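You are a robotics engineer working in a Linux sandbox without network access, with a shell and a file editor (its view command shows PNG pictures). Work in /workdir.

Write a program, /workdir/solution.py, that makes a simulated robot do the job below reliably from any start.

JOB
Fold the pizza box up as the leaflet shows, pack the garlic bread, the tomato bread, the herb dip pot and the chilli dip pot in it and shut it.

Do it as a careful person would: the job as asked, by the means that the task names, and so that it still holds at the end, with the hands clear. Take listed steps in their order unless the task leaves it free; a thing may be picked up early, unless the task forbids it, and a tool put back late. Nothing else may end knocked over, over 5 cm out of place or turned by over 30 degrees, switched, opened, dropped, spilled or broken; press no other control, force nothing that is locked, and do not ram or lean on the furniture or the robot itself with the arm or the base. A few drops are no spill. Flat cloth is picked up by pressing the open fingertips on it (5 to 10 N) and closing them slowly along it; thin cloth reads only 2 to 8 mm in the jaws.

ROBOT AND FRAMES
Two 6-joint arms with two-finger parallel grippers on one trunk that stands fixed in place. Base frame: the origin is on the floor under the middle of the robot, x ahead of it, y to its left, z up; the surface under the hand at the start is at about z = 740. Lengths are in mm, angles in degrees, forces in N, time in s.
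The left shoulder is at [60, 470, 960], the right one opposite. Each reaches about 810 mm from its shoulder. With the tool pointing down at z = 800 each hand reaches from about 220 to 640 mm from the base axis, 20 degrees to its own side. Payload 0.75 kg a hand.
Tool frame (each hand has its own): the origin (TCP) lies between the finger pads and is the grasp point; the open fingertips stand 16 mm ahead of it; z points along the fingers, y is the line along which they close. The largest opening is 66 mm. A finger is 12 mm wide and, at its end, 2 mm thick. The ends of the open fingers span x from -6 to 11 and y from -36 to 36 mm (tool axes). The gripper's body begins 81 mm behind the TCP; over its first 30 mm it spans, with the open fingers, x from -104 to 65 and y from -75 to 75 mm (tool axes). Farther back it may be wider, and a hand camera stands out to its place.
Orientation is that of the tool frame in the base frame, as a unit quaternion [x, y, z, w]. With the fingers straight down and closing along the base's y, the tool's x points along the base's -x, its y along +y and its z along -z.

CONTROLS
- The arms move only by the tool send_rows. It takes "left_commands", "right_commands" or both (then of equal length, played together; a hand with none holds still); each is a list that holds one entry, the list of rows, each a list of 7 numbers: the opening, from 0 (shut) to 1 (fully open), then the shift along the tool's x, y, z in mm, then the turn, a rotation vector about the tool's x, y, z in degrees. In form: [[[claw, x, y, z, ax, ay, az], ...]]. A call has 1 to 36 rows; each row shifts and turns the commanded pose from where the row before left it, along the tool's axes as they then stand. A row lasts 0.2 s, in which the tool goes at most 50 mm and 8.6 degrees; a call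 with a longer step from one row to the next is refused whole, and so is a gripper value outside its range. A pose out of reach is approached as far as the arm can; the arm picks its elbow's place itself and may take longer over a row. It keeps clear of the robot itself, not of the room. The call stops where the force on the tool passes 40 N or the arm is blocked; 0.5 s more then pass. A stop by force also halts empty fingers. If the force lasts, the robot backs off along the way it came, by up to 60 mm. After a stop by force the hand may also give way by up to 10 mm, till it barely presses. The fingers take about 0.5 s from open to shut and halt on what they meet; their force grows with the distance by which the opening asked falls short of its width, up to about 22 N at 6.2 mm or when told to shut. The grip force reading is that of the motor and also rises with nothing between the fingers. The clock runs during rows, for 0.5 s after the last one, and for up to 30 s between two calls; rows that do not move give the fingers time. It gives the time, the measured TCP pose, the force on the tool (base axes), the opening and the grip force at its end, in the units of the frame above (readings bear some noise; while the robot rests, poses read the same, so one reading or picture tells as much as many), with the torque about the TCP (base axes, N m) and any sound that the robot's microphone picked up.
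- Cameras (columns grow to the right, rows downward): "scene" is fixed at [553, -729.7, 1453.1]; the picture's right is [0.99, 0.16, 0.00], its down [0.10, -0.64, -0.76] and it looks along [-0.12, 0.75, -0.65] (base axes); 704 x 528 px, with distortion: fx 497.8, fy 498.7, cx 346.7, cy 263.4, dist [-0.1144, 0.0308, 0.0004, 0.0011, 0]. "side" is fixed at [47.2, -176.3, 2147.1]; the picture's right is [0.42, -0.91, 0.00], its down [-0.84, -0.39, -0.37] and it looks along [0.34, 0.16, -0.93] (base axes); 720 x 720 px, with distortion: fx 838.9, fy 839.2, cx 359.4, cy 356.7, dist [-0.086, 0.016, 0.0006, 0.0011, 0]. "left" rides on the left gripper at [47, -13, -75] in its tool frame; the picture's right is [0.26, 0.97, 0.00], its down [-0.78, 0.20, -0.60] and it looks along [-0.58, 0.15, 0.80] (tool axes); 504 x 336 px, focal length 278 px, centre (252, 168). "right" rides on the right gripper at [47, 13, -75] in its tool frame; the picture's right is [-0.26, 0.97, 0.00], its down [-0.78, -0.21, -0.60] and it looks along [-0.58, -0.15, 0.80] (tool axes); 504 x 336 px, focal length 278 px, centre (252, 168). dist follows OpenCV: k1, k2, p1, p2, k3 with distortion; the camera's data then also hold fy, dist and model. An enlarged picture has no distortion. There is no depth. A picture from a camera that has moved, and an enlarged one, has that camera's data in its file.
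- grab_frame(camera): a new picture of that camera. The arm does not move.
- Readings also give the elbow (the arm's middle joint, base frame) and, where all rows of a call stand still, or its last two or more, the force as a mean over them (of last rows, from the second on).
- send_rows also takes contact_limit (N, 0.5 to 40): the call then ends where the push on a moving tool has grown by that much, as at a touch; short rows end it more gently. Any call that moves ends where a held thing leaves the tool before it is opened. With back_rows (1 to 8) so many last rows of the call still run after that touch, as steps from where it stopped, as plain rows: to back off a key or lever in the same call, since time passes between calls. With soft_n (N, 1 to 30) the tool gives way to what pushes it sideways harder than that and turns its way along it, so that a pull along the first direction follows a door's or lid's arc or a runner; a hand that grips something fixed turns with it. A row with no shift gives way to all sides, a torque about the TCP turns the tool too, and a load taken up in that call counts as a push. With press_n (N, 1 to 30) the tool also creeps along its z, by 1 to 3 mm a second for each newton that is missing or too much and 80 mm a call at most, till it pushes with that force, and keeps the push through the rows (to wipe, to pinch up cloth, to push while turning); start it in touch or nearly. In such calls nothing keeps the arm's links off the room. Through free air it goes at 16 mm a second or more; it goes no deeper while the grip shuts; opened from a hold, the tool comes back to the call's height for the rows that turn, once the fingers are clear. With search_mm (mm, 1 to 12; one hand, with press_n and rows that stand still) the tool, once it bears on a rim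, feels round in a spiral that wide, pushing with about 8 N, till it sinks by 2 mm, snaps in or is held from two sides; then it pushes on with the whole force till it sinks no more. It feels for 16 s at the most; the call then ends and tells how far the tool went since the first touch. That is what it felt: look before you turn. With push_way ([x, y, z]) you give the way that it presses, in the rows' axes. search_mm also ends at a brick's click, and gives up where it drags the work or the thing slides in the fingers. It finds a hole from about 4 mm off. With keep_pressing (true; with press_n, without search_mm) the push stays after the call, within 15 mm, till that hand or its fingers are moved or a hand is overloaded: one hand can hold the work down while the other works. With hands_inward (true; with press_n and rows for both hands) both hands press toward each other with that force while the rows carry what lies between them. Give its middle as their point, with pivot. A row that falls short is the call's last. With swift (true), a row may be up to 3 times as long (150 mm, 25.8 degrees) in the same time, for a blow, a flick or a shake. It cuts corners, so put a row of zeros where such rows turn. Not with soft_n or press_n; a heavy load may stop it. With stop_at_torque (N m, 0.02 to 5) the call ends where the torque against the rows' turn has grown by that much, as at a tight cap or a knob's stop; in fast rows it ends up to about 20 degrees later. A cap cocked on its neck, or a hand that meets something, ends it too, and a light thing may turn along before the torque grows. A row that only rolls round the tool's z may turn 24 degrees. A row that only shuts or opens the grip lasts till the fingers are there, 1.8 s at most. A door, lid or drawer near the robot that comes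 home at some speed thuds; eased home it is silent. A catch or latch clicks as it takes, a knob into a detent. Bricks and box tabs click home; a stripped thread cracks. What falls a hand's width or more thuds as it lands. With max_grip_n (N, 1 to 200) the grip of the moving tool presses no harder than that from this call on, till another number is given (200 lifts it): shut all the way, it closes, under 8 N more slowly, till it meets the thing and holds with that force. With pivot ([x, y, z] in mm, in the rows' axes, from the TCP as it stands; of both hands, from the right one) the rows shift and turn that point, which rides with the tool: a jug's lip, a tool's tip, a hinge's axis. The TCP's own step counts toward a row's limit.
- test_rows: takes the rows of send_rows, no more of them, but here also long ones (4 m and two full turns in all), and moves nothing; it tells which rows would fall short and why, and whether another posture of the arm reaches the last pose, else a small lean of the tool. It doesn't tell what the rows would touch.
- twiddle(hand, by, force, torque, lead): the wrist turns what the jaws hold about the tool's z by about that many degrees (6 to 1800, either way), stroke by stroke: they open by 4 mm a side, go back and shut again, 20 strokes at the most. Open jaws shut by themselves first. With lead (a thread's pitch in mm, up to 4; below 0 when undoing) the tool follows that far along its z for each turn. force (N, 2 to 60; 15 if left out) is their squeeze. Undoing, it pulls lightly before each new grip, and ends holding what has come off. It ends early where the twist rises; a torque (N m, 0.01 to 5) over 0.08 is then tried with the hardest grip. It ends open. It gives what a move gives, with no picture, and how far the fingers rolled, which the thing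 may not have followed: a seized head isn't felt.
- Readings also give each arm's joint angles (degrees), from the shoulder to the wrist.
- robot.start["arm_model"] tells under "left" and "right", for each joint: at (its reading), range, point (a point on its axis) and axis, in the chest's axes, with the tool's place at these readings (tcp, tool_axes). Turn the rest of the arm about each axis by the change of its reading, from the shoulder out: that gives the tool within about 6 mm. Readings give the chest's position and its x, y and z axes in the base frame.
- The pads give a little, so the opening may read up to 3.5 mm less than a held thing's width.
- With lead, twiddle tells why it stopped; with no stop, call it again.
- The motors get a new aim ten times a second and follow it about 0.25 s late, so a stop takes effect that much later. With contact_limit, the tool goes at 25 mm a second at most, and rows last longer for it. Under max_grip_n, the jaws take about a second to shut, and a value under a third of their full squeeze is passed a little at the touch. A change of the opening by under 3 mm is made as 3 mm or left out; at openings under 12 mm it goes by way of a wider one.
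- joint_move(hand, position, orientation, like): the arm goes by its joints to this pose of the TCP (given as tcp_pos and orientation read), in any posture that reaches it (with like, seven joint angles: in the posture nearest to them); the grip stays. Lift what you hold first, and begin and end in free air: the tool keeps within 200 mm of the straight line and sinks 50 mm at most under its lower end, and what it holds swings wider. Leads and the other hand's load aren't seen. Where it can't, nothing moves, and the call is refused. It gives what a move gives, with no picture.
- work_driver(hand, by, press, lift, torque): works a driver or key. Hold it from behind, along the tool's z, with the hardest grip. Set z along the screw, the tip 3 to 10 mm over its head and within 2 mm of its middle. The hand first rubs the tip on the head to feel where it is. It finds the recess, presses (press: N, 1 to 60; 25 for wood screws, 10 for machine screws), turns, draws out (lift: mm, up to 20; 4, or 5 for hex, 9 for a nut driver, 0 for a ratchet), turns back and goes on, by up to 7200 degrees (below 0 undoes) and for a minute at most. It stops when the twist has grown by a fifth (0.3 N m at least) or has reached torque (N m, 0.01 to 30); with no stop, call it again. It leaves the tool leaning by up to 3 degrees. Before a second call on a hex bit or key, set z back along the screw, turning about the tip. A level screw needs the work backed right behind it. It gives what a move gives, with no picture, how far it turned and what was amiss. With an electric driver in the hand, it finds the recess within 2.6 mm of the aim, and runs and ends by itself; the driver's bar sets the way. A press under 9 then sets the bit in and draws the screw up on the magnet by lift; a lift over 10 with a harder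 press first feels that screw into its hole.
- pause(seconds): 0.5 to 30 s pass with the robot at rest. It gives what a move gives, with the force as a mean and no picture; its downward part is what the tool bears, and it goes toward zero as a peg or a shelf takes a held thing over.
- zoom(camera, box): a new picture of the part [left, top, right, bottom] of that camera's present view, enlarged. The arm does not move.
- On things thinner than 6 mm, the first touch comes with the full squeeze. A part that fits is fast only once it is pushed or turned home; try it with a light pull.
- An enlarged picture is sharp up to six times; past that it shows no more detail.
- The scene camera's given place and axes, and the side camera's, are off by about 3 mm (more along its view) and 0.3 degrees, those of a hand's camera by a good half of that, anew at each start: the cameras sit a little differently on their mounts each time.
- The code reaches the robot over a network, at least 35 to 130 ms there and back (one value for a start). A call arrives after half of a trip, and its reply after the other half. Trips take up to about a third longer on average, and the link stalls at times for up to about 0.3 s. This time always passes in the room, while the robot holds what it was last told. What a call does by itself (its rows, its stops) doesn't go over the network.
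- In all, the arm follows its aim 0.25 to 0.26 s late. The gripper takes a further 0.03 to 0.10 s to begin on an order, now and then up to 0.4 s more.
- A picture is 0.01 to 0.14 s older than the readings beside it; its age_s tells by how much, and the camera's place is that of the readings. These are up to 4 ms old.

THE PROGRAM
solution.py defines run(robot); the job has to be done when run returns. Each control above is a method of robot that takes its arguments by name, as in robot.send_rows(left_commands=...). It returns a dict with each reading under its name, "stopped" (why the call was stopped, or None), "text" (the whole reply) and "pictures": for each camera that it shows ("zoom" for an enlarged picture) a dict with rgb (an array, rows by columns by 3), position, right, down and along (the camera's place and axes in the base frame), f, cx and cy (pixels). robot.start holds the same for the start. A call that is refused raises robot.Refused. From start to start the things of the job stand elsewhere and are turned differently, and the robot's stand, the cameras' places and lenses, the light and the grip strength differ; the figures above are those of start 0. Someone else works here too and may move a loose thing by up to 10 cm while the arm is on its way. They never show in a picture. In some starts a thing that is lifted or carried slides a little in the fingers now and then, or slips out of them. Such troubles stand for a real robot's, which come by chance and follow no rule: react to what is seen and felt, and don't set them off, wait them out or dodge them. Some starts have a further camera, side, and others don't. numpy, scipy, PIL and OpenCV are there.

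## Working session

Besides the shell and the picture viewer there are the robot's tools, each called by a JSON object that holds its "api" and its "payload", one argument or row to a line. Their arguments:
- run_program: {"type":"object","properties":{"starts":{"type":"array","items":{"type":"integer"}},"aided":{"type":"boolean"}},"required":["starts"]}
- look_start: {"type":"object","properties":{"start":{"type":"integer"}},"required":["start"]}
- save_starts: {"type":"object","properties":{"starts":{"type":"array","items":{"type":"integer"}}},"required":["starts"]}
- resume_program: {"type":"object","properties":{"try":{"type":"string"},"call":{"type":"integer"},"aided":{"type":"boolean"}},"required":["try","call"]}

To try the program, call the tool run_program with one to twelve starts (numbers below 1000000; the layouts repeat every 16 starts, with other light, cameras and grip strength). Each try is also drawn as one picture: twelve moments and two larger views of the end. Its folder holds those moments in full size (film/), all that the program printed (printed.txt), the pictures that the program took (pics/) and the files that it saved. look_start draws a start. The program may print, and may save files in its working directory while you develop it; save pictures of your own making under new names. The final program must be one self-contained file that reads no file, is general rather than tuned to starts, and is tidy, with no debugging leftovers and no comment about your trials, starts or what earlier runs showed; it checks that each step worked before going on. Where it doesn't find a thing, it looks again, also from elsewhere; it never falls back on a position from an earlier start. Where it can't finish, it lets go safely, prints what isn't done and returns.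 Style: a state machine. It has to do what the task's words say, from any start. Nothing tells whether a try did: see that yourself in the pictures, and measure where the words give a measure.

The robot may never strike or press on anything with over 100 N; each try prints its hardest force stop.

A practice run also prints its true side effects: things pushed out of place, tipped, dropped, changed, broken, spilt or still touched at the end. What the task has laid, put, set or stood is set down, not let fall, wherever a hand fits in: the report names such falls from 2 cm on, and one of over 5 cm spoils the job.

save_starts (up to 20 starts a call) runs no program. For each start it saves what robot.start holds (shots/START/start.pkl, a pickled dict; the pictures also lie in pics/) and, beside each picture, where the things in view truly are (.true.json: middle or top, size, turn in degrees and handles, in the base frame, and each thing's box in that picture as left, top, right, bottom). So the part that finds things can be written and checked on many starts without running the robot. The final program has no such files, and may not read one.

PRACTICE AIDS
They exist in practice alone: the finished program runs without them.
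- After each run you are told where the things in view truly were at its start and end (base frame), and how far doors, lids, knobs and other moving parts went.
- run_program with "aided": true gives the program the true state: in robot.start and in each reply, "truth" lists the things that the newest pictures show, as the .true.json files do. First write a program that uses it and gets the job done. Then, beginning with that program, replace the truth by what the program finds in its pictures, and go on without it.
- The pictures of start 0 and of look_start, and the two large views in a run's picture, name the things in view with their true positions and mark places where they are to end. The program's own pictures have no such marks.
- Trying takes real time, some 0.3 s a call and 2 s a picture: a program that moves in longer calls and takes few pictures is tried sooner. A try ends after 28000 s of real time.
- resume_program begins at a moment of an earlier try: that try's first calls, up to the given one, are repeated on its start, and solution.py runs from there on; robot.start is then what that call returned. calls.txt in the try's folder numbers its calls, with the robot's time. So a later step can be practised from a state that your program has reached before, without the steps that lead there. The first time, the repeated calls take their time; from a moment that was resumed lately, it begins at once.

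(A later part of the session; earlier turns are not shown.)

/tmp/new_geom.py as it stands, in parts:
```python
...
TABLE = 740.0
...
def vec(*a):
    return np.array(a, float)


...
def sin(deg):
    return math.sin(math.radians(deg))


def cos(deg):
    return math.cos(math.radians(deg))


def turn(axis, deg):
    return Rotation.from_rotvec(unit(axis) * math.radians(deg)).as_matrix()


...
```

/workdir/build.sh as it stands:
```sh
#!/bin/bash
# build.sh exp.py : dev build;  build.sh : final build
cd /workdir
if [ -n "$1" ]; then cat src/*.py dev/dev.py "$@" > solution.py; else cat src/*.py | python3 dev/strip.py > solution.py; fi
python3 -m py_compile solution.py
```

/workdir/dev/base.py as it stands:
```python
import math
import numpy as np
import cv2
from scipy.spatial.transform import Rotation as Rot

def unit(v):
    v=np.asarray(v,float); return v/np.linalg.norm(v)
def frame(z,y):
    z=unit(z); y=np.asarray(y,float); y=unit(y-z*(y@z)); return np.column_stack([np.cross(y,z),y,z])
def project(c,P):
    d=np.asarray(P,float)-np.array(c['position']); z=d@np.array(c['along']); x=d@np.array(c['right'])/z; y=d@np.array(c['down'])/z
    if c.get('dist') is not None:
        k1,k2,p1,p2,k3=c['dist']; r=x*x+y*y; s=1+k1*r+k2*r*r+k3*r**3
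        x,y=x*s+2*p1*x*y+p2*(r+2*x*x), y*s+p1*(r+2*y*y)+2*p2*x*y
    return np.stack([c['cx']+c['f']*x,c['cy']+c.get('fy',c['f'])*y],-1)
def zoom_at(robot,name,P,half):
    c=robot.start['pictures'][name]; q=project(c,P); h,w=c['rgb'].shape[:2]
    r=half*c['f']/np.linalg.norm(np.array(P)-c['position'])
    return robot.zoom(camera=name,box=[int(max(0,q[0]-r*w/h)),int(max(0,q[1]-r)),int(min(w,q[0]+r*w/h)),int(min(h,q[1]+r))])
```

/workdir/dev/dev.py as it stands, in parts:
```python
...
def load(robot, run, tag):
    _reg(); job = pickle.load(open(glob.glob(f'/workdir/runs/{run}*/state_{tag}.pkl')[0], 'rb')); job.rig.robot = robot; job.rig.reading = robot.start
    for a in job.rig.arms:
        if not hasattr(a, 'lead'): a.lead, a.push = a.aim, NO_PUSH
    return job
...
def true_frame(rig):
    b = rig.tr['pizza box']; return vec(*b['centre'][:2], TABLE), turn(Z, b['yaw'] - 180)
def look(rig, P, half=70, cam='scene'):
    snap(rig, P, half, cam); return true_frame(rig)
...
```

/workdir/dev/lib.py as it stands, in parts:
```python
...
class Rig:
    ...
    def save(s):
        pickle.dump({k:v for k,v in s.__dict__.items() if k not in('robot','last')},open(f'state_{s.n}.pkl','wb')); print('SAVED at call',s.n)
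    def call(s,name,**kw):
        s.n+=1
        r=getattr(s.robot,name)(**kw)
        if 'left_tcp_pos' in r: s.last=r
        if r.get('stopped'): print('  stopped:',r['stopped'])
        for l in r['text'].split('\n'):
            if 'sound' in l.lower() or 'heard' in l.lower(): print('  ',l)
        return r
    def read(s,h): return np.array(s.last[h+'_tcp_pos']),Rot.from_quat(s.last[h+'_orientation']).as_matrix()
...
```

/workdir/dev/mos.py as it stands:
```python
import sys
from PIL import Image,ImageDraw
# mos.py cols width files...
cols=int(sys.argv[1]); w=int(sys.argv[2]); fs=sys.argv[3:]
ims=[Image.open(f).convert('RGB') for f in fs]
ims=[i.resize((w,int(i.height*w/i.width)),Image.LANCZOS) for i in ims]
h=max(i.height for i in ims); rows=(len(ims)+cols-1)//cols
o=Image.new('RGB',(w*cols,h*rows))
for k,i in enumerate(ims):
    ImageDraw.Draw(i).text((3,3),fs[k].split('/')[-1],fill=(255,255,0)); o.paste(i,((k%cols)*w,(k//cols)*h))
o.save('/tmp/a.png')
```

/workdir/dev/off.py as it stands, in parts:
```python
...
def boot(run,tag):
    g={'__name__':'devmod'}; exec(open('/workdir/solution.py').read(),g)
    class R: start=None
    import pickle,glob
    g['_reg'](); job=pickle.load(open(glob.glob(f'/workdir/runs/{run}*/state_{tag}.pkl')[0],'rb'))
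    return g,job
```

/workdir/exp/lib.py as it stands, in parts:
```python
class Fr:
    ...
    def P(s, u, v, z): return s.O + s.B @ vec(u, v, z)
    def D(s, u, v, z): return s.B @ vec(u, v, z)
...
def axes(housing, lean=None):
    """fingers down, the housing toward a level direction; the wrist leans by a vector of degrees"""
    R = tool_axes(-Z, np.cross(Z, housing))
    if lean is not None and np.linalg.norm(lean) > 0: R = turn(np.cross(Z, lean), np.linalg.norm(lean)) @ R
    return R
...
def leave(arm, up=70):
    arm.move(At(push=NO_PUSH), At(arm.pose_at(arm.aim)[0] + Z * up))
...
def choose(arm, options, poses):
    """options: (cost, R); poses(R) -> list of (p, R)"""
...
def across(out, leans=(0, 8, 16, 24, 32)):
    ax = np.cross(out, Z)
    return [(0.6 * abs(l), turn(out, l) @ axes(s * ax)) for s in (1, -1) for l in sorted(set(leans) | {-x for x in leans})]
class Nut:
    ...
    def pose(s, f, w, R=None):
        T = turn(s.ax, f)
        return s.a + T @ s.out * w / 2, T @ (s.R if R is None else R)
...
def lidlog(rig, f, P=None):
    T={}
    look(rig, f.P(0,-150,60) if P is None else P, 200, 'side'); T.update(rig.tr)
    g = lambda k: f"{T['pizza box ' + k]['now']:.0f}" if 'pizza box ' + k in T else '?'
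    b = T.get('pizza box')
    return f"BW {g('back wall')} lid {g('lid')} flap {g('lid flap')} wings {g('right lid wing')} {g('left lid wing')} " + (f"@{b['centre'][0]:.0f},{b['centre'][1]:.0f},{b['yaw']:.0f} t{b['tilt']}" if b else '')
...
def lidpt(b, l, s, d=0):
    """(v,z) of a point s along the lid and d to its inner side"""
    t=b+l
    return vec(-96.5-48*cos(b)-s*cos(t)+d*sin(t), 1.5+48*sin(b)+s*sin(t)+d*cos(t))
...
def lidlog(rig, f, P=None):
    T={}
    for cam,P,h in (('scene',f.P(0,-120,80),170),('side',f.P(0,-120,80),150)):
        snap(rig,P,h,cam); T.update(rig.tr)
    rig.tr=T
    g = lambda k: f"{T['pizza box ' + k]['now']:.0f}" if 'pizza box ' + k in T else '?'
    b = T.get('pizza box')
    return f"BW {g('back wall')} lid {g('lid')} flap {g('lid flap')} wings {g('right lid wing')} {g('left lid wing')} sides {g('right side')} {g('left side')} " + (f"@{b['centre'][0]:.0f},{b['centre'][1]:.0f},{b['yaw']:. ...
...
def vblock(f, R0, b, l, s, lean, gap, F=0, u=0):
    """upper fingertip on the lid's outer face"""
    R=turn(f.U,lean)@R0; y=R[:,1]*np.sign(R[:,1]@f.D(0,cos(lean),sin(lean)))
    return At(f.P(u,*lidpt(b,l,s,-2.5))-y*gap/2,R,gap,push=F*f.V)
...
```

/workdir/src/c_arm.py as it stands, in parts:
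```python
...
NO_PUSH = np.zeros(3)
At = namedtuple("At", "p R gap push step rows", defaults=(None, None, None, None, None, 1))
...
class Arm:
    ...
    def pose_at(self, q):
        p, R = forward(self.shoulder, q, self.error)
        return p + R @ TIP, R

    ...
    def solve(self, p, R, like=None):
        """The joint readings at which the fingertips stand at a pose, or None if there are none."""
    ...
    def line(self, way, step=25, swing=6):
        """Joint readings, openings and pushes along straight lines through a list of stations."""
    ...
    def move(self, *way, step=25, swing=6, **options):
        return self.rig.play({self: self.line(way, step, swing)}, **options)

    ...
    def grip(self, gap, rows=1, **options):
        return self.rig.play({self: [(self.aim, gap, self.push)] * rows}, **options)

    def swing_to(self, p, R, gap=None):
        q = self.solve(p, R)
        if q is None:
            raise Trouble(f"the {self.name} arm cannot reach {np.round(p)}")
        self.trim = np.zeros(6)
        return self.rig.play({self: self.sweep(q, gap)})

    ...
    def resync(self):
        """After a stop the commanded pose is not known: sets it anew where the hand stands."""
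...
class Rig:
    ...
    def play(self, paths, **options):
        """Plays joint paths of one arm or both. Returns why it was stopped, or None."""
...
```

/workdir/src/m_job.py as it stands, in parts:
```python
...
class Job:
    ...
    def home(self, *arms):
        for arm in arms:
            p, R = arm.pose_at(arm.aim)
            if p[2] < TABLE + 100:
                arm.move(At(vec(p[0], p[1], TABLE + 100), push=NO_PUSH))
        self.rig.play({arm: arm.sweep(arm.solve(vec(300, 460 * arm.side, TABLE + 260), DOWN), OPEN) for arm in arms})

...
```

{"api": "resume_program", "payload": {
  "try": "050_start0",
  "call": 601,
  "aided": true
}}

```text
start 0: the program ran to its end; ended at 1434 s after 180 calls; force stops 0; side effects: tomato bread broken; pizza front is still touched; pizza inner is still touched; pizza back is still touched; pizza lid is still touched; picture: runs/057_start0/film.png
truly, at the start (base frame, mm): pizza box middle [421.0, 93.0, 741.0], turned 170.0 degrees; garlic bread middle [545.0, 350.0, 750.0], turned -57.0 degrees; pizza box inside top [421.0, 91.0, 743.0], turned 170.0 degrees; tomato bread middle [670.0, 433.0, 750.0], turned -63.0 degrees; herb dip pot middle [491.0, -306.0, 751.0], turned -114.0 degrees; chilli dip pot middle [623.0, -308.0, 751.0], turned -76.0 degrees; pizza box right front ear middle [328.0, 233.0, 741.0], turned to -0.0 degrees (shut 90.0, open 0.0); pizza box front wall middle [441.0, 212.0, 741.0], turned to -0.0 degrees (shut 90.0, open 0.0); pizza box wall top middle [446.0, 239.0, 741.0], turned to -0.0 degrees (shut 90.0, open 0.0); pizza box inner wall middle [450.0, 265.0, 741.0], turned to 0.0 degrees (shut 90.0, open 0.0); pizza box right side middle [307.0, 112.0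, 741.0], turned to 0.0 degrees (shut 90.0, open 0.0); pizza box lid middle [382.0, -140.0, 741.0], turned to 0.0 degrees (shut 90.0, open 0.0); pizza box right lid wing middle [277.0, -126.0, 741.0], turned to 0.0 degrees (shut 90.0, open 0.0); pizza box back wall middle [401.0, -26.0, 741.0], turned to -0.0 degrees (shut 90.0, open 0.0); pizza box right back ear middle [287.0, -7.0, 741.0], turned to 0.0 degrees (shut 90.0, open 0.0); pizza box lid flap middle [364.0, -250.0, 741.0], turned to 0.0 degrees (shut 90.0, open 0.0)
truly, at the end (base frame, mm): pizza box middle [402.0, 197.0, 742.0], turned -180.0 degrees; garlic bread middle [429.0, 231.0, 753.0], turned 0.0 degrees; pizza box inside top [402.0, 196.0, 743.0], turned -180.0 degrees; tomato bread middle [350.0, 230.0, 752.0], turned -7.0 degrees; herb dip pot middle [435.0, 150.0, 754.0], turned 155.0 degrees; chilli dip pot middle [368.0, 150.0, 754.0], turned -16.0 degrees; pizza box wall top middle [402.0, 291.0, 790.0], turned to 75.7 degrees (shut 90.0, open 0.0); pizza box inner wall middle [402.0, 288.0, 768.0], turned to 104.6 degrees (shut 90.0, open 0.0); pizza box front wall middle [402.0, 294.0, 766.0], turned to 89.7 degrees (shut 90.0, open 0.0); pizza box back wall middle [402.0, 101.0, 766.0], turned to 90.5 degrees (shut 90.0, open 0.0); pizza box right front ear middle [339.0, 291.0, 766.0], turned to 89.6 degrees (shut 90.0, open 0.0); pizza box left front ear middle [465.0, 291.0, 766.0], turned to 89.6 degrees (shut 90.0, open 0.0); pizza box lid middle [402.0, 131.0, 876.0], turned to 18.4 degrees (shut 90.0, open 0.0); pizza box right back ear middle [337.0, 104.0, 766.0], turned to 90.1 degrees (shut 90.0, open 0.0); pizza box left back ear middle [467.0, 104.0, 766.0], turned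 to 90.1 degrees (shut 90.0, open 0.0); pizza box right lid wing middle [317.0, 150.0, 873.0], turned to 96.7 degrees (shut 90.0, open 0.0)
truly, parts that move: pizza box right front ear turns from 90 (shut) to 0 (open) degrees: -0 at the start, -0 to 89.7 on the way, 89.6 at the end; pizza box front wall turns from 90 (shut) to 0 (open) degrees: -0 at the start, -0 to 89.8 on the way, 89.7 at the end; pizza box wall top turns from 90 (shut) to 0 (open) degrees: -0 at the start, -0 to 78.3 on the way, 75.7 at the end; pizza box inner wall turns from 90 (shut) to 0 (open) degrees: 0 at the start, 0 to 104.6 on the way, 104.6 at the end; pizza box right side turns from 90 (shut) to 0 (open) degrees: 0 at the start, 0 to 88.6 on the way, 88.6 at the end; pizza box lid turns from 90 (shut) to 0 (open) degrees: 0 at the start, -2.7 to 18.4 on the way, 18.4 at the end; pizza box right lid wing turns from 90 (shut) to 0 (open) degrees: 0 at the start, 0 to 102.8 on the way, 96.7 at the end; pizza box back wall turns from 90 (shut) to 0 (open) degrees: -0 at the start, -0.2 to 90.5 on the way, 90.5 at the end
9
garlic bread {'name': 'garlic bread', 'centre': [545.0, 350.0, 750.0], 'size': [48.0, 89.0, 20.0], 'yaw': -57.0, 'tilt': 0, 'foot_top_z': [740.0, 760.0]}
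[-0. -0. -1.] [-0. -0. -1.] [-14.4  44.1  81.3   1.2  54.1 -49.9] [ -42.2   44.5   79.7    1.2   55.3 -134.7]
w 42.3 2.6
w 42.3 [-2.1  0.1 -1.8]
tomato bread {'name': 'tomato bread', 'centre': [670.0, 433.0, 750.0], 'size': [48.0, 90.0, 20.0], 'yaw': -63.0, 'tilt': 0, 'foot_top_z': [740.0, 760.0]}
[ 0.3  0.1 -1. ] [-0.   0.3 -1. ] [ -7.8  55.2  61.   14.6  49.2 135.4] [-52.9  46.9  77.1  12.5  70.5  29.6]
w 42.3 2.3
  STOP 1318.7 stopped in row 5 (left hand): the held thing left the tool; the commanded pose is now the measured one
w 0.0 [ 2.3 -0.6  8.1]
herb dip pot {'name': 'herb dip pot', 'centre': [491.0, -306.0, 751.0], 'size': [53.0, 53.0, 22.0], 'yaw': -114.0, 'tilt': 0, 'foot_top_z': [740.0, 762.0]}
[-0.4  0.  -0.9] [-0.   0.4 -0.9] [15.9 53.8 65.2 11.3 83.5 10.6] [ 48.3  60.4  50.9  25.2  49.3 124.1]
w 50.1 10.8
w 50.1 [ 1.1 -1.9 -0.3]
chilli dip pot {'name': 'chilli dip pot', 'centre': [623.0, -308.0, 751.0], 'size': [53.0, 53.0, 22.0], 'yaw': -76.0, 'tilt': 0, 'foot_top_z': [740.0, 762.0]}
[ 0.3  0.2 -1. ] [-0.   0.3 -1. ] [ 12.8  47.9  75.2  12.   37.9 154.2] [ 55.1  54.2  61.6  17.4  48.  134.5]
w 51.0 10.3
w 51.0 [1.1 1.8 2.8]
[('garlic bread', [433.0, 137.0, 753.0], 0), ('tomato bread', [354.0, 136.0, 751.0], 0), ('herb dip pot', [439.0, 56.0, 754.0], 0), ('chilli dip pot', [372.0, 56.0, 754.0], 0), ('pump barrel', [405.0, -382.0, 794.0], 0), ('pump plunger', [405.0, -548.0, 811.0], 0), ('sauce jar', [570.0, -545.0, 780.0], 0)]
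BW ? lid ? flap 60 wings ? ? ears ? ? @406,104,-180 t0
SAVED packed call 749 t 1400.0
BW 23 lid ? flap ? wings ? ? ears 89 82 @402,197,-180 t0
(15, 0, 165, 66, 0, 0) [-1.3  0.4 -0.4] BW ~23 lid -2 flap 60 wings 97 103 ears ? ? @402,197,-180 t0
(28, 4, 165, 68, 0, 0) [-1.1 -0.6 -0.6] BW ~32 lid 1 flap 60 wings 97 103 ears ? ? @402,197,-180 t0
(45, 10, 150, 70, 0, 0) [-0.5 -0.6  1.4] BW ~50 lid 4 flap 60 wings 97 103 ears ? ? @402,197,-180 t0
(58, 15, 115, 72, 20, 0) [ 0.3  0.9 -1.7] BW ~65 lid 8 flap 60 wings 97 103 ears ? ? @402,197,-180 t0
(68, 17, 80, 72, 50, 1) [-0.9 -0.6 -1. ] BW 74 lid 8 flap ? wings 97 103 ears 89 88 @402,197,-180 t0
(78, 18, 60, 72, 66, 3) [-3.4  2.2  2.8] BW 85 lid 8 flap ? wings 97 103 ears 89 89 @402,197,-180 t0
(90, 18, 57, 72, 66, 5) [-3.2  3.4  3.6] BW 90 lid 18 flap ? wings 97 103 ears 90 90 @402,197,-180 t0
SAVED up call 781 t 1433.8
```

```bash
cd /workdir; cat > exp/e35.py <<'E'
def run(robot):
    job=load(robot,'057','up'); rig=job.rig; L,Rt=job.left,job.right
    f,R0,RL=job.f,job.R0,job.RL; f=Fr(vec(402,197,TABLE),f.B); log=lambda: lidlog(rig,f)
    def stop(lean,gap,v=98.5,z=30,F=0):
        R=turn(f.U,-lean)@RL; y=R[:,1]*np.sign(R[:,1]@f.D(0,-cos(lean),sin(lean)))
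        return At(f.P(0,v,z)+y*gap/2,R,gap,push=-F*f.V)
    L.move(stop(0,26,z=32,F=3)._replace(rows=4),stop(20,40,z=34,F=5),stop(40,50,z=36,F=5),stop(60,40,z=36,F=5),stop(60,28,z=36,F=5)); print('stop',log())
    for x in ((90,38,54,62,66,6),(90,55,52,50,66,6),(90,66,54,42,66,3)):
        s=vblock(f,R0,*x); rig.play({Rt:Rt.line([s],8),L:L.line([stop(60,28,z=36,F=x[-1])])}); print(x,(Rt.pose()[0]-s.p)@f.B,log())
    rig.play({Rt:Rt.line([At(push=NO_PUSH)]),L:L.line([stop(60,28,v=135,z=40),stop(60,0,v=135,z=60)])}); print('free',log())
    job.f=f; save(job,'ajar')
    def tuck(l,fl,F,r=26):
        ps=90+l+fl; return stop(60,0,*(lidpt(90,l,183)+r*vec(-cos(ps),sin(ps))+2.5*vec(-sin(ps),-cos(ps))),F=F)
    L.move(stop(60,0,v=125,z=100),tuck(66,56,0),step=10); print('at',log())
    for l,fl,F in ((70,75,3),(73,90,5),(76,102,7),(80,100,7)):
        s=tuck(l,fl,F); rig.play({Rt:Rt.line([vblock(f,R0,90,l,54,38,66,F)._replace(rows=4)]),L:L.line([s._replace(rows=4)])}); print(l,fl,(L.pose()[0]-s.p)@f.B,log())
    save(job,'tucked')
E
./build.sh exp/lib.py exp/e35.py
```

```text
(no output)
```

{"api": "resume_program", "payload": {
  "try": "057_start0",
  "call": 781,
  "aided": true
}}

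```text
start 0: the program crashed; ended at 1437 s after 6 calls; force stops 0; side effects: pizza front is still touched; pizza back is still touched; pizza lid is still touched; picture: runs/058_start0/film.png
truly, at the start (base frame, mm): pizza box middle [421.0, 93.0, 741.0], turned 170.0 degrees; garlic bread middle [545.0, 350.0, 750.0], turned -57.0 degrees; pizza box inside top [421.0, 91.0, 743.0], turned 170.0 degrees; tomato bread middle [670.0, 433.0, 750.0], turned -63.0 degrees; herb dip pot middle [491.0, -306.0, 751.0], turned -114.0 degrees; chilli dip pot middle [623.0, -308.0, 751.0], turned -76.0 degrees; pizza box right front ear middle [328.0, 233.0, 741.0], turned to -0.0 degrees (shut 90.0, open 0.0); pizza box front wall middle [441.0, 212.0, 741.0], turned to -0.0 degrees (shut 90.0, open 0.0); pizza box wall top middle [446.0, 239.0, 741.0], turned to -0.0 degrees (shut 90.0, open 0.0); pizza box inner wall middle [450.0, 265.0, 741.0], turned to 0.0 degrees (shut 90.0, open 0.0); pizza box right side middle [307.0, 112.0, 741.0], turned to 0.0 degrees (shut 90.0, open 0.0); pizza box lid middle [382.0, -140.0, 741.0], turned to 0.0 degrees (shut 90.0, open 0.0); pizza box right lid wing middle [277.0, -126.0, 741.0], turned to 0.0 degrees (shut 90.0, open 0.0); pizza box back wall middle [401.0, -26.0, 741.0], turned to -0.0 degrees (shut 90.0, open 0.0); pizza box right back ear middle [287.0, -7.0, 741.0], turned to 0.0 degrees (shut 90.0, open 0.0); pizza box lid flap middle [364.0, -250.0, 741.0], turned to 0.0 degrees (shut 90.0, open 0.0)
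truly, at the end (base frame, mm): pizza box middle [406.0, 196.0, 741.0], turned -180.0 degrees; garlic bread middle [434.0, 229.0, 753.0], turned 0.0 degrees; pizza box inside top [406.0, 194.0, 743.0], turned -180.0 degrees; tomato bread middle [370.0, 227.0, 753.0], turned -3.0 degrees; herb dip pot middle [439.0, 149.0, 754.0], turned 155.0 degrees; chilli dip pot middle [373.0, 148.0, 754.0], turned -17.0 degrees; pizza box wall top middle [405.0, 289.0, 790.0], turned to 73.8 degrees (shut 90.0, open 0.0); pizza box front wall middle [405.0, 292.0, 766.0], turned to 90.5 degrees (shut 90.0, open 0.0); pizza box inner wall middle [405.0, 285.0, 768.0], turned to 105.0 degrees (shut 90.0, open 0.0); pizza box back wall middle [407.0, 100.0, 766.0], turned to 90.6 degrees (shut 90.0, open 0.0); pizza box right front ear middle [342.0, 289.0, 766.0], turned to 90.6 degrees (shut 90.0, open 0.0); pizza box lid middle [406.0, 150.0, 866.0], turned to 32.6 degrees (shut 90.0, open 0.0); pizza box right back ear middle [341.0, 103.0, 766.0], turned to 91.1 degrees (shut 90.0, open 0.0); pizza box left back ear middle [472.0, 104.0, 766.0], turned to 90.9 degrees (shut 90.0, open 0.0); pizza box right lid wing middle [321.0, 167.0, 859.0], turned to 96.7 degrees (shut 90.0, open 0.0); pizza box left lid wing middle [489.0, 168.0, 859.0], turned to 102.7 degrees (shut 90.0, open 0.0)
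truly, parts that move: pizza box right front ear turns from 90 (shut) to 0 (open) degrees: -0 at the start, -0 to 90.6 on the way, 90.6 at the end; pizza box front wall turns from 90 (shut) to 0 (open) degrees: -0 at the start, -0 to 90.5 on the way, 90.5 at the end; pizza box wall top turns from 90 (shut) to 0 (open) degrees: -0 at the start, -0 to 78.3 on the way, 73.8 at the end; pizza box inner wall turns from 90 (shut) to 0 (open) degrees: 0 at the start, 0 to 105 on the way, 105 at the end; pizza box right side turns from 90 (shut) to 0 (open) degrees: 0 at the start, 0 to 88.6 on the way, 88.6 at the end; pizza box lid turns from 90 (shut) to 0 (open) degrees: 0 at the start, -2.7 to 32.6 on the way, 32.6 at the end; pizza box right lid wing turns from 90 (shut) to 0 (open) degrees: 0 at the start, 0 to 102.8 on the way, 96.7 at the end; pizza box back wall turns from 90 (shut) to 0 (open) degrees: -0 at the start, -0.2 to 90.6 on the way, 90.6 at the end
stop BW 90 lid 19 flap ? wings 97 103 ears 91 91 @404,196,180 t0
(90, 38, 54, 62, 66, 6) [ 0.1 -0.2  4.3] BW 91 lid 32 flap ? wings 97 103 ears 91 91 @406,196,-180 t0
Traceback (most recent call last):
  File "solution.py", line 1060, in run
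    s=vblock(f,R0,*x); rig.play({Rt:Rt.line([s],8),L:L.line([stop(60,28,z=36,F=x[-1])])}); print(x,(Rt.pose()[0]-s.p)@f.B,log())
                                    ~~~~~~~^^^^^^^
  File "solution.py", line 317, in line
    raise Trouble(f"the {self.name} arm cannot reach {np.round(p)}")
devmod.Trouble: the right arm cannot reach [402. 120. 796.]
```

```bash
cd /workdir; cat > /tmp/t.py <<'E'
import sys; sys.path.insert(0,'/workdir/dev'); from off import boot
g,job=boot('057','up'); globals().update({k:v for k,v in g.items() if not k.startswith('__')})
Rt=job.right; print(job.R0, np.degrees(Rt.aim))
for o in ((402,197),(450,170),(480,200)):
  f=Fr(vec(*o,740),turn(Z,0))
  for c,R in across(f.V,(0,)):
    print(o,-R[:,0])
    for x in ((15,0,165,66,0,0),(90,18,57,72,66,5),(90,55,52,50,66,6),(90,75,54,38,66,3)):
        s=vblock(f,R,*x); q=Rt.solve(s.p,s.R); print('  ',s.p,None if q is None else np.degrees(q))
E
python3 /tmp/t.py
```

```text
[[ 1.  0.  0.]
 [ 0. -1.  0.]
 [ 0.  0. -1.]] [ 47.2  53.7  80.1 117.4  42.5 129.8]
(402, 197) [ 1. -0. -0.]
   [ 402.  -105.9  794.2] [ 24.4  40.5 112.6 105.5  56.6 -65.4]
   [402.  105.5 813.1] [ 46.1  54.4  78.7 115.7  43.5 -48.9]
   [402.  120.4 796.1] [50.  54.3 65.7 67.2 32.1 -0.2]
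   [402.  126.  785.6] [52.3 58.8 52.  38.3 40.7 28.7]
(402, 197) [-1. -0. -0.]
   [ 402.  -105.9  794.2] [ 25.   39.7 114.2 106.7  56.1 113.5]
   [402.  105.5 813.1] [ 46.8  53.5  80.4 117.1  42.9 129.8]
   [402.  120.4 796.1] None
   [402.  126.  785.6] [  53.    57.8   53.9   37.8   39.5 -150.8]
(450, 170) [ 1. -0. -0.]
   [ 450.  -132.9  794.2] [ 18.1  43.6 104.1  96.5  59.  -58.8]
   [450.   78.5 813.1] [ 40.2  56.9  73.2 107.5  46.8 -43. ]
   [450.   93.4 796.1] [44.3 56.9 60.5 64.3 37.7 -0.2]
   [450.   99.  785.6] [46.9 61.6 46.4 39.  45.9 25. ]
(450, 170) [-1. -0. -0.]
   [ 450.  -132.9  794.2] [ 18.5  42.8 105.9  97.6  58.4 120.1]
   [450.   78.5 813.1] [ 40.7  55.8  75.2 108.9  46.1 135.6]
   [450.   93.4 796.1] None
   [450.   99.  785.6] [  47.5   60.3   48.9   38.8   44.4 -154.8]
(480, 200) [ 1. -0. -0.]
   [ 480.  -102.9  794.2] [ 20.5  47.8  93.7  94.9  57.5 -51.6]
   [480.  108.5 813.1] [ 40.4  64.9  55.5  98.9  45.  -30. ]
   [480.  123.4 796.1] None
   [480.  129.  785.6] None
(480, 200) [-1. -0. -0.]
   [ 480.  -102.9  794.2] [ 20.9  46.8  95.7  95.9  56.8 127.2]
   [480.  108.5 813.1] [ 41.   63.5  58.2 100.3  44.2 148.2]
   [480.  123.4 796.1] [  44.9   67.3   38.8   53.4   43.6 -165.5]
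   [480.  129.  785.6] None
```

```bash
cd /workdir; cat > exp/e35.py <<'E'
def run(robot):
    job=load(robot,'057','packed'); rig=job.rig; L,Rt=job.left,job.right
    f=Fr(*look(rig,job.origin,150,'side')); log=lambda: lidlog(rig,f)
    RL=choose(L,across(f.V,(0,)),lambda R:[(f.P(0,93,27),R),(f.P(0,200,80),turn(f.U,-65)@R)])
    L.swing_to(f.P(0,93,80),RL,28); L.move(At(f.P(0,93,27))); L.grip(0,max_grip_n=200); g=Fr(vec(400,190,TABLE),f.B); L.move(At(g.P(0,93,27)),step=10); L.move(At(push=-6*Z)); f=g; print(log()); f=Fr(*true_frame(rig))
    plan=[(15,0,165,66,0,0),(28,4,165,68,0,0),(45,10,150,70,0,0),(58,15,115,72,20,0),(68,17,80,72,50,1),(78,18,60,72,66,3),(90,18,57,72,66,5)]
    R0=axes(f.U)
    s=vblock(f,R0,*plan[0]); Rt.swing_to(s.p+f.D(0,-60,110),turn(f.U,45)@R0,0); Rt.move(At(s.p+f.D(0,-55,50),turn(f.U,55)@R0)); Rt.move(At(s.p+f.D(0,-50,8),s.R))
    Rt.move(*[vblock(f,R0,*x) for x in plan],step=8); print(log())
    def stop(lean,gap,v=98.5,z=30,F=0):
        R=turn(f.U,-lean)@RL; y=R[:,1]*np.sign(R[:,1]@f.D(0,-cos(lean),sin(lean)))
        return At(f.P(0,v,z)+y*gap/2,R,gap,push=-F*f.V)
    L.move(stop(0,26,z=32,F=3)._replace(rows=4),stop(20,40,z=34,F=5),stop(40,50,z=36,F=5),stop(60,40,z=36,F=5),stop(60,28,z=36,F=5)); print('stop',log())
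    for x in ((90,38,54,62,66,6),(90,55,52,50,66,6),(90,66,54,42,66,3)):
        s=vblock(f,R0,*x); rig.play({Rt:Rt.line([s],8),L:L.line([stop(60,28,z=36,F=x[-1])])}); print(x,(Rt.pose()[0]-s.p)@f.B,log())
    rig.play({Rt:Rt.line([At(push=NO_PUSH)]),L:L.line([stop(60,28,v=135,z=40),stop(60,0,v=135,z=60)])}); print('free',log())
    job.f,job.RL,job.R0=f,RL,R0; save(job,'ajar')
    def tuck(l,fl,F,r=26):
        ps=90+l+fl; return stop(60,0,*(lidpt(90,l,183)+r*vec(-cos(ps),sin(ps))+2.5*vec(-sin(ps),-cos(ps))),F=F)
    L.move(stop(60,0,v=125,z=100),tuck(66,56,0),step=10); print('at',log())
    for l,fl,F in ((70,75,3),(73,90,5),(76,102,7),(80,100,7)):
        s=tuck(l,fl,F); rig.play({Rt:Rt.line([vblock(f,R0,90,l,54,38,66,F)._replace(rows=4)]),L:L.line([s._replace(rows=4)])}); print(l,fl,(L.pose()[0]-s.p)@f.B,log())
    save(job,'tucked')
E
./build.sh exp/lib.py exp/e35.py
```

```text
(no output)
```

{"api": "resume_program", "payload": {
  "try": "057_start0",
  "call": 749,
  "aided": true
}}

```text
start 0: the program ran to its end; ended at 1445 s after 47 calls; force stops 0; side effects: pizza lid is still touched; picture: runs/059_start0/film.png
truly, at the start (base frame, mm): pizza box middle [421.0, 93.0, 741.0], turned 170.0 degrees; garlic bread middle [545.0, 350.0, 750.0], turned -57.0 degrees; pizza box inside top [421.0, 91.0, 743.0], turned 170.0 degrees; tomato bread middle [670.0, 433.0, 750.0], turned -63.0 degrees; herb dip pot middle [491.0, -306.0, 751.0], turned -114.0 degrees; chilli dip pot middle [623.0, -308.0, 751.0], turned -76.0 degrees; pizza box right front ear middle [328.0, 233.0, 741.0], turned to -0.0 degrees (shut 90.0, open 0.0); pizza box front wall middle [441.0, 212.0, 741.0], turned to -0.0 degrees (shut 90.0, open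 0.0); pizza box wall top middle [446.0, 239.0, 741.0], turned to -0.0 degrees (shut 90.0, open 0.0); pizza box inner wall middle [450.0, 265.0, 741.0], turned to 0.0 degrees (shut 90.0, open 0.0); pizza box right side middle [307.0, 112.0, 741.0], turned to 0.0 degrees (shut 90.0, open 0.0); pizza box lid middle [382.0, -140.0, 741.0], turned to 0.0 degrees (shut 90.0, open 0.0); pizza box right lid wing middle [277.0, -126.0, 741.0], turned to 0.0 degrees (shut 90.0, open 0.0); pizza box back wall middle [401.0, -26.0, 741.0], turned to -0.0 degrees (shut 90.0, open 0.0); pizza box right back ear middle [287.0, -7.0, 741.0], turned to 0.0 degrees (shut 90.0, open 0.0); pizza box lid flap middle [364.0, -250.0, 741.0], turned to 0.0 degrees (shut 90.0, open 0.0)
truly, at the end (base frame, mm): pizza box middle [396.0, 203.0, 741.0], turned 180.0 degrees; garlic bread middle [424.0, 238.0, 753.0], turned -1.0 degrees; pizza box inside top [396.0, 201.0, 743.0], turned 180.0 degrees; tomato bread middle [361.0, 233.0, 753.0], turned -1.0 degrees; herb dip pot middle [429.0, 156.0, 754.0], turned 156.0 degrees; chilli dip pot middle [362.0, 155.0, 754.0], turned -16.0 degrees; pizza box wall top middle [397.0, 297.0, 790.0], turned to 74.1 degrees (shut 90.0, open 0.0); pizza box inner wall middle [397.0, 293.0, 768.0], turned to 104.7 degrees (shut 90.0, open 0.0); pizza box front wall middle [397.0, 300.0, 766.0], turned to 89.7 degrees (shut 90.0, open 0.0); pizza box back wall middle [396.0, 107.0, 766.0], turned to 90.5 degrees (shut 90.0, open 0.0); pizza box lid middle [396.0, 183.0, 841.0], turned to 55.6 degrees (shut 90.0, open 0.0); pizza box lid flap middle [397.0, 274.0, 879.0], turned to 74.4 degrees (shut 90.0, open 0.0); pizza box left back ear middle [461.0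, 110.0, 766.0], turned to 90.0 degrees (shut 90.0, open 0.0); pizza box right back ear middle [331.0, 110.0, 766.0], turned to 90.2 degrees (shut 90.0, open 0.0); pizza box left lid wing middle [479.0, 196.0, 827.0], turned to 102.7 degrees (shut 90.0, open 0.0); pizza box right lid wing middle [312.0, 196.0, 827.0], turned to 96.7 degrees (shut 90.0, open 0.0)
truly, parts that move: pizza box right front ear turns from 90 (shut) to 0 (open) degrees: -0 at the start, -0 to 90.2 on the way, 89.6 at the end; pizza box front wall turns from 90 (shut) to 0 (open) degrees: -0 at the start, -0 to 90.5 on the way, 89.7 at the end; pizza box wall top turns from 90 (shut) to 0 (open) degrees: -0 at the start, -0 to 78.3 on the way, 74.1 at the end; pizza box inner wall turns from 90 (shut) to 0 (open) degrees: 0 at the start, 0 to 104.8 on the way, 104.7 at the end; pizza box right side turns from 90 (shut) to 0 (open) degrees: 0 at the start, 0 to 88.6 on the way, 88.6 at the end; pizza box lid turns from 90 (shut) to 0 (open) degrees: 0 at the start, -2.7 to 62.8 on the way, 55.6 at the end; pizza box right lid wing turns from 90 (shut) to 0 (open) degrees: 0 at the start, 0 to 102.8 on the way, 96.7 at the end; pizza box back wall turns from 90 (shut) to 0 (open) degrees: -0 at the start, -0.2 to 90.6 on the way, 90.5 at the end
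BW 23 lid ? flap ? wings ? ? ears 89 84 @401,186,-180 t0
BW 90 lid 15 flap ? wings 97 103 ears 90 90 @401,186,-180 t0
stop BW 90 lid 19 flap ? wings 97 103 ears 90 90 @401,182,180 t0
(90, 38, 54, 62, 66, 6) [ 3.6 -2.3  3.5] BW 90 lid 33 flap ? wings 97 103 ears 91 91 @404,183,-179 t0
(90, 55, 52, 50, 66, 6) [5.2 0.2 6.9] BW 91 lid 48 flap 60 wings ? 103 ears 91 91 @405,183,-179 t0
(90, 66, 54, 42, 66, 3) [ 5.6 -0.3  5.9] BW 91 lid 59 flap 60 wings ? 103 ears 91 91 @405,184,-179 t0
free BW 90 lid 61 flap 60 wings ? 103 ears 91 90 @405,184,-179 t0
SAVED ajar call 780 t 1434.5
at BW 90 lid 61 flap 61 wings ? 103 ears 90 90 @406,184,-179 t0
70 75 [-1.6 -2.   0.8] BW 90 lid 62 flap 76 wings ? 103 ears 90 90 @404,188,-179 t0
73 90 [-1.1 -3.7  1.1] BW 90 lid 63 flap 86 wings 97 103 ears 90 90 @404,191,-180 t0
76 102 [-3.8 -6.9  1.3] BW 90 lid 60 flap 74 wings 97 103 ears 90 90 @396,199,180 t0
80 100 [-4.7 -8.1  1.6] BW 90 lid 56 flap 74 wings 97 103 ears 90 90 @396,203,180 t0
SAVED tucked call 796 t 1444.5
```

```bash
cd /workdir; cat > exp/e36.py <<'E'
def run(robot):
    job=load(robot,'059','ajar'); rig=job.rig; L,Rt=job.left,job.right
    f,R0,RL=job.f,job.R0,job.RL; log=lambda: lidlog(rig,f); print(log()); g=Fr(*true_frame(rig))
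    def ridge(l,fl,F=0,N=0,s=148,r=24):
        ps=90+l+fl; U=lidpt(90,l,s,-2); W=lidpt(90,l,183)+r*vec(-cos(ps),sin(ps))+2*vec(-sin(ps),-cos(ps)); d=W-U
        return At(g.P(0,*((U+W)/2)),turn(f.U,math.degrees(math.atan2(d[1],d[0])))@RL,np.linalg.norm(d),push=-F*f.V-N*Z,rows=3)
    def top(l,lean,N=0,s=148):
        return At(g.P(0,*(lidpt(90,l,s,-2)+33*vec(cos(lean),-sin(lean)))),turn(f.U,-lean)@RL,66,push=-N*Z,rows=3)
    L.move(At(g.P(0,150,150),turn(f.U,-30)@RL,66),At(g.P(0,65,185),RL),ridge(58,55)._replace(gap=62),step=15); print('at',log())
    for l,fl,F,N in ((70,60,0,2),(71,80,4,3),(72,100,7,4),(74,110,9,5),(80,108,8,4)):
        s=ridge(l,fl,F,N); rig.play({Rt:Rt.line([At(push=F*f.V,rows=3)]),L:L.line([s])}); print(l,fl,(L.pose()[0]-s.p)@f.B,L.read('gripper_width'),log())
    rig.play({Rt:Rt.line([At(push=2*f.V,rows=3)]),L:L.line([top(80,10,3)])}); print('let',log())
    for l,N in ((85,4),(90,6),(90,12)):
        s=top(l,10,N); L.move(s); print(l,(L.pose()[0]-s.p)@f.B,log())
    rig.call('pause',seconds=8); print('held',log())
    Rt.move(At(Rt.pose_at(Rt.aim)[0]+f.D(0,-40,40),push=NO_PUSH)); print('right off',log())
    L.move(top(88,10),top(80,10),top(70,10),top(55,10)); print('left off',log())
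    job.home(L,Rt); rig.call('pause',seconds=10); print(log())
    look(rig,f.P(0,0,30),130,'scene')
E
./build.sh exp/lib.py exp/e36.py
```

```text
(no output)
```

{"api": "resume_program", "payload": {
  "try": "059_start0",
  "call": 780,
  "aided": true
}}

```text
start 0: the program ran to its end; ended at 1482 s after 47 calls; force stops 0; side effects: none; picture: runs/060_start0/film.png
truly, at the start (base frame, mm): pizza box middle [421.0, 93.0, 741.0], turned 170.0 degrees; garlic bread middle [545.0, 350.0, 750.0], turned -57.0 degrees; pizza box inside top [421.0, 91.0, 743.0], turned 170.0 degrees; tomato bread middle [670.0, 433.0, 750.0], turned -63.0 degrees; herb dip pot middle [491.0, -306.0, 751.0], turned -114.0 degrees; chilli dip pot middle [623.0, -308.0, 751.0], turned -76.0 degrees; pizza box right front ear middle [328.0, 233.0, 741.0], turned to -0.0 degrees (shut 90.0, open 0.0); pizza box front wall middle [441.0, 212.0, 741.0], turned to -0.0 degrees (shut 90.0, open 0.0); pizza box wall top middle [446.0, 239.0, 741.0], turned to -0.0 degrees (shut 90.0, open 0.0); pizza box inner wall middle [450.0, 265.0, 741.0], turned to 0.0 degrees (shut 90.0, open 0.0); pizza box right side middle [307.0, 112.0, 741.0], turned to 0.0 degrees (shut 90.0, open 0.0); pizza box lid middle [382.0, -140.0, 741.0], turned to 0.0 degrees (shut 90.0, open 0.0); pizza box right lid wing middle [277.0, -126.0, 741.0], turned to 0.0 degrees (shut 90.0, open 0.0); pizza box back wall middle [401.0, -26.0, 741.0], turned to -0.0 degrees (shut 90.0, open 0.0); pizza box right back ear middle [287.0, -7.0, 741.0], turned to 0.0 degrees (shut 90.0, open 0.0); pizza box lid flap middle [364.0, -250.0, 741.0], turned to 0.0 degrees (shut 90.0, open 0.0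)
truly, at the end (base frame, mm): pizza box middle [401.0, 207.0, 741.0], turned -179.0 degrees; garlic bread middle [428.0, 241.0, 753.0], turned 0.0 degrees; pizza box inside top [401.0, 205.0, 743.0], turned -179.0 degrees; tomato bread middle [365.0, 235.0, 753.0], turned 0.0 degrees; herb dip pot middle [434.0, 160.0, 754.0], turned 157.0 degrees; chilli dip pot middle [368.0, 157.0, 754.0], turned -15.0 degrees; pump barrel middle [405.0, -492.0, 794.0], turned -90.0 degrees; pump plunger middle [405.0, -438.0, 811.0], turned -90.0 degrees; pump barrel middle [405.0, -382.0, 794.0], turned -90.0 degrees; pump plunger middle [405.0, -548.0, 811.0], turned -90.0 degrees; pizza box wall top middle [399.0, 300.0, 789.0], turned to 91.8 degrees (shut 90.0, open 0.0); pizza box lid flap middle [400.0, 291.0, 788.0], turned to 90.1 degrees (shut 90.0, open 0.0); pizza box front wall middle [399.0, 303.0, 766.0], turned to 89.4 degrees (shut 90.0, open 0.0); pizza box inner wall middle [400.0, 296.0, 766.0], turned to 87.3 degrees (shut 90.0, open 0.0); pizza box left front ear middle [462.0, 301.0, 766.0], turned to 89.6 degrees (shut 90.0, open 0.0); pizza box right lid wing middle [316.0, 202.0, 780.0], turned to 96.7 degrees (shut 90.0, open 0.0)
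truly, parts that move: pizza box right front ear turns from 90 (shut) to 0 (open) degrees: -0 at the start, -0 to 89.6 on the way, 89.6 at the end; pizza box front wall turns from 90 (shut) to 0 (open) degrees: -0 at the start, -0 to 90.6 on the way, 89.4 at the end; pizza box wall top turns from 90 (shut) to 0 (open) degrees: -0 at the start, -0 to 93.1 on the way, 91.8 at the end; pizza box inner wall turns from 90 (shut) to 0 (open) degrees: 0 at the start, 0 to 104.8 on the way, 87.3 at the end; pizza box right side turns from 90 (shut) to 0 (open) degrees: 0 at the start, 0 to 88.6 on the way, 88.6 at the end; pizza box lid turns from 90 (shut) to 0 (open) degrees: 0 at the start, -1.6 to 87.8 on the way, 87.5 at the end; pizza box right lid wing turns from 90 (shut) to 0 (open) degrees: 0 at the start, 0 to 96.7 on the way, 96.7 at the end; pizza box back wall turns from 90 (shut) to 0 (open) degrees: -0 at the start, -0 to 90.6 on the way, 87 at the end
BW 90 lid 61 flap 60 wings ? 103 ears 91 90 @405,184,-179 t0
at BW 90 lid 62 flap 60 wings 97 103 ears 90 90 @405,184,-179 t0
70 60 [-0.8  1.8 -5.8] 53.2 BW 90 lid 72 flap 63 wings 97 ? ears 90 90 @405,184,-179 t0
71 80 [-2.3  0.4 -9.4] 48.4 BW 90 lid 74 flap 94 wings 97 ? ears 90 90 @405,187,-179 t0
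72 100 [ -4.9   0.3 -10.5] 42.8 BW 86 lid 81 flap 115 wings 97 ? ears 89 89 @403,189,-178 t0
74 110 [-2.8 -2.3 -3.4] 38.4 BW 86 lid 79 flap 126 wings 97 103 ears 89 89 @403,191,180 t0
80 108 [-3.1 -5.2 -1.6] 38.6 BW 86 lid 83 flap 130 wings 97 102 ears 89 89 @403,191,180 t0
let BW 87 lid 86 flap 91 wings 97 102 ears 89 89 @399,207,-179 t0
85 [-2.9  0.7 -0.5] BW 87 lid 87 flap 90 wings 97 102 ears 89 89 @399,207,-179 t0
90 [-2.2 -1.  11.1] BW 87 lid 88 flap 91 wings 97 102 ears 89 89 @399,207,-179 t0
90 [-2.2 -0.9 10.7] BW 87 lid 88 flap 90 wings 97 102 ears 89 89 @399,207,-179 t0
held BW 87 lid 88 flap 90 wings 97 102 ears 89 89 @400,207,-179 t0
right off BW 87 lid 88 flap 90 wings 97 102 ears 89 89 @400,207,-179 t0
left off BW 87 lid 88 flap 90 wings 97 102 ears 89 89 @401,207,-179 t0
BW ~87 lid 88 flap 90 wings 97 ? ears ? ? @401,207,-179 t0
```

```bash
cd /workdir; cat > exp/e37.py <<'E'
def run(robot):
    job=load(robot,'059','ajar'); rig=job.rig; L,Rt=job.left,job.right
    L.resync(); Rt.resync()
    f=job.f; log=lambda: lidlog(rig,f); print(log()); f=Fr(*true_frame(rig))
    R=choose(L,across(f.U),lambda R:[(f.P(0,65,50),R)])
    L.swing_to(f.P(0,65,100),R,50)
    for z,N in ((60,0),(52,3),(51,8),(51,14)):
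        L.move(At(f.P(0,65,z),push=-N*Z),step=5); print(z,N,(L.pose()[0]-f.O)@f.B,log())
    rig.call('pause',seconds=8); leave(L); print(log()); job.home(L); rig.call('pause',seconds=30); print(log())
    print([(k,t['centre'],t.get('now')) for k,t in rig.tr.items() if 'pizza' in k])
    look(rig,f.P(0,0,30),130,'scene')
E
./build.sh exp/lib.py exp/e37.py; tail -1 runs/060_start0/calls.txt
```

```text
827 1481.7 s zoom
```

{"api": "resume_program", "payload": {
  "try": "060_start0",
  "call": 827,
  "aided": true
}}

```text
start 0: the program crashed; ended at 1537 s after 25 calls; force stops 0; side effects: none; picture: runs/061_start0/film.png
truly, at the start (base frame, mm): pizza box middle [421.0, 93.0, 741.0], turned 170.0 degrees; garlic bread middle [545.0, 350.0, 750.0], turned -57.0 degrees; pizza box inside top [421.0, 91.0, 743.0], turned 170.0 degrees; tomato bread middle [670.0, 433.0, 750.0], turned -63.0 degrees; herb dip pot middle [491.0, -306.0, 751.0], turned -114.0 degrees; chilli dip pot middle [623.0, -308.0, 751.0], turned -76.0 degrees; pizza box right front ear middle [328.0, 233.0, 741.0], turned to -0.0 degrees (shut 90.0, open 0.0); pizza box front wall middle [441.0, 212.0, 741.0], turned to -0.0 degrees (shut 90.0, open 0.0); pizza box wall top middle [446.0, 239.0, 741.0], turned to -0.0 degrees (shut 90.0, open 0.0); pizza box inner wall middle [450.0, 265.0, 741.0], turned to 0.0 degrees (shut 90.0, open 0.0); pizza box right side middle [307.0, 112.0, 741.0], turned to 0.0 degrees (shut 90.0, open 0.0); pizza box lid middle [382.0, -140.0, 741.0], turned to 0.0 degrees (shut 90.0, open 0.0); pizza box right lid wing middle [277.0, -126.0, 741.0], turned to 0.0 degrees (shut 90.0, open 0.0); pizza box back wall middle [401.0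, -26.0, 741.0], turned to -0.0 degrees (shut 90.0, open 0.0); pizza box right back ear middle [287.0, -7.0, 741.0], turned to 0.0 degrees (shut 90.0, open 0.0); pizza box lid flap middle [364.0, -250.0, 741.0], turned to 0.0 degrees (shut 90.0, open 0.0)
truly, at the end (base frame, mm): pizza box middle [401.0, 207.0, 741.0], turned -179.0 degrees; garlic bread middle [428.0, 241.0, 753.0], turned 0.0 degrees; pizza box inside top [401.0, 205.0, 743.0], turned -179.0 degrees; tomato bread middle [365.0, 235.0, 753.0], turned 0.0 degrees; herb dip pot middle [434.0, 160.0, 754.0], turned 157.0 degrees; chilli dip pot middle [368.0, 157.0, 754.0], turned -15.0 degrees; pump barrel middle [405.0, -492.0, 794.0], turned -90.0 degrees; pump plunger middle [405.0, -438.0, 811.0], turned -90.0 degrees; pump barrel middle [405.0, -382.0, 794.0], turned -90.0 degrees; pump plunger middle [405.0, -548.0, 811.0], turned -90.0 degrees; pizza box wall top middle [399.0, 300.0, 789.0], turned to 91.8 degrees (shut 90.0, open 0.0); pizza box right front ear middle [337.0, 299.0, 766.0], turned to 89.6 degrees (shut 90.0, open 0.0); pizza box front wall middle [399.0, 303.0, 766.0], turned to 89.4 degrees (shut 90.0, open 0.0); pizza box inner wall middle [399.0, 296.0, 766.0], turned to 87.4 degrees (shut 90.0, open 0.0); pizza box lid flap middle [399.0, 292.0, 763.0], turned to 85.2 degrees (shut 90.0, open 0.0); pizza box right side middle [309.0, 205.0, 766.0], turned to 89.6 degrees (shut 90.0, open 0.0)
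truly, parts that move: pizza box right front ear turns from 90 (shut) to 0 (open) degrees: -0 at the start, -0 to 89.6 on the way, 89.6 at the end; pizza box front wall turns from 90 (shut) to 0 (open) degrees: -0 at the start, -0 to 90.6 on the way, 89.4 at the end; pizza box wall top turns from 90 (shut) to 0 (open) degrees: -0 at the start, -0 to 93.1 on the way, 91.8 at the end; pizza box inner wall turns from 90 (shut) to 0 (open) degrees: 0 at the start, 0 to 104.7 on the way, 87.4 at the end; pizza box right side turns from 90 (shut) to 0 (open) degrees: 0 at the start, 0 to 89.7 on the way, 89.6 at the end; pizza box lid turns from 90 (shut) to 0 (open) degrees: 0 at the start, 0 to 94.5 on the way, 94.5 at the end; pizza box right lid wing turns from 90 (shut) to 0 (open) degrees: 0 at the start, 0 to 96.7 on the way, 96.7 at the end; pizza box back wall turns from 90 (shut) to 0 (open) degrees: -0 at the start, -0 to 90.5 on the way, 87.6 at the end
BW ~87 lid 88 flap 90 wings 97 ? ears ? ? @401,207,-179 t0
60 0 [-0.3 64.9 59.4] BW 87 lid 90 flap 89 wings 97 102 ears ? ? @401,207,-179 t0
52 3 [-1.9 65.7 48.8] BW 88 lid 94 flap 86 wings 97 102 ears ? ? @401,207,-179 t0
51 8 [-2.6 66.4 45.5] BW 88 lid 94 flap 85 wings 97 102 ears ? ? @401,207,-179 t0
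51 14 [-2.7 66.4 45.3] BW 88 lid 94 flap 85 wings 97 102 ears ? ? @401,207,-179 t0
BW ~87 lid 94 flap 85 wings 97 102 ears ? ? @401,207,-179 t0
BW ? lid ? flap 85 wings ? ? ears ? ? @401,207,-179 t0
Traceback (most recent call last):
  File "solution.py", line 1061, in run
    print([(k,t['centre'],t.get('now')) for k,t in rig.tr.items() if 'pizza' in k])
              ~^^^^^^^^^^
KeyError: 'centre'
```

```bash
cd /workdir; python3 dev/mos.py 3 460 $(ls runs/060_start0/pics/*zoom.png | sed -n '4p;7p;11p') $(ls runs/061_start0/pics/*zoom.png | tail -2) $(ls runs/057_start0/pics/*zoom.png | tail -2 | head -1)
```

```text
(no output)
```

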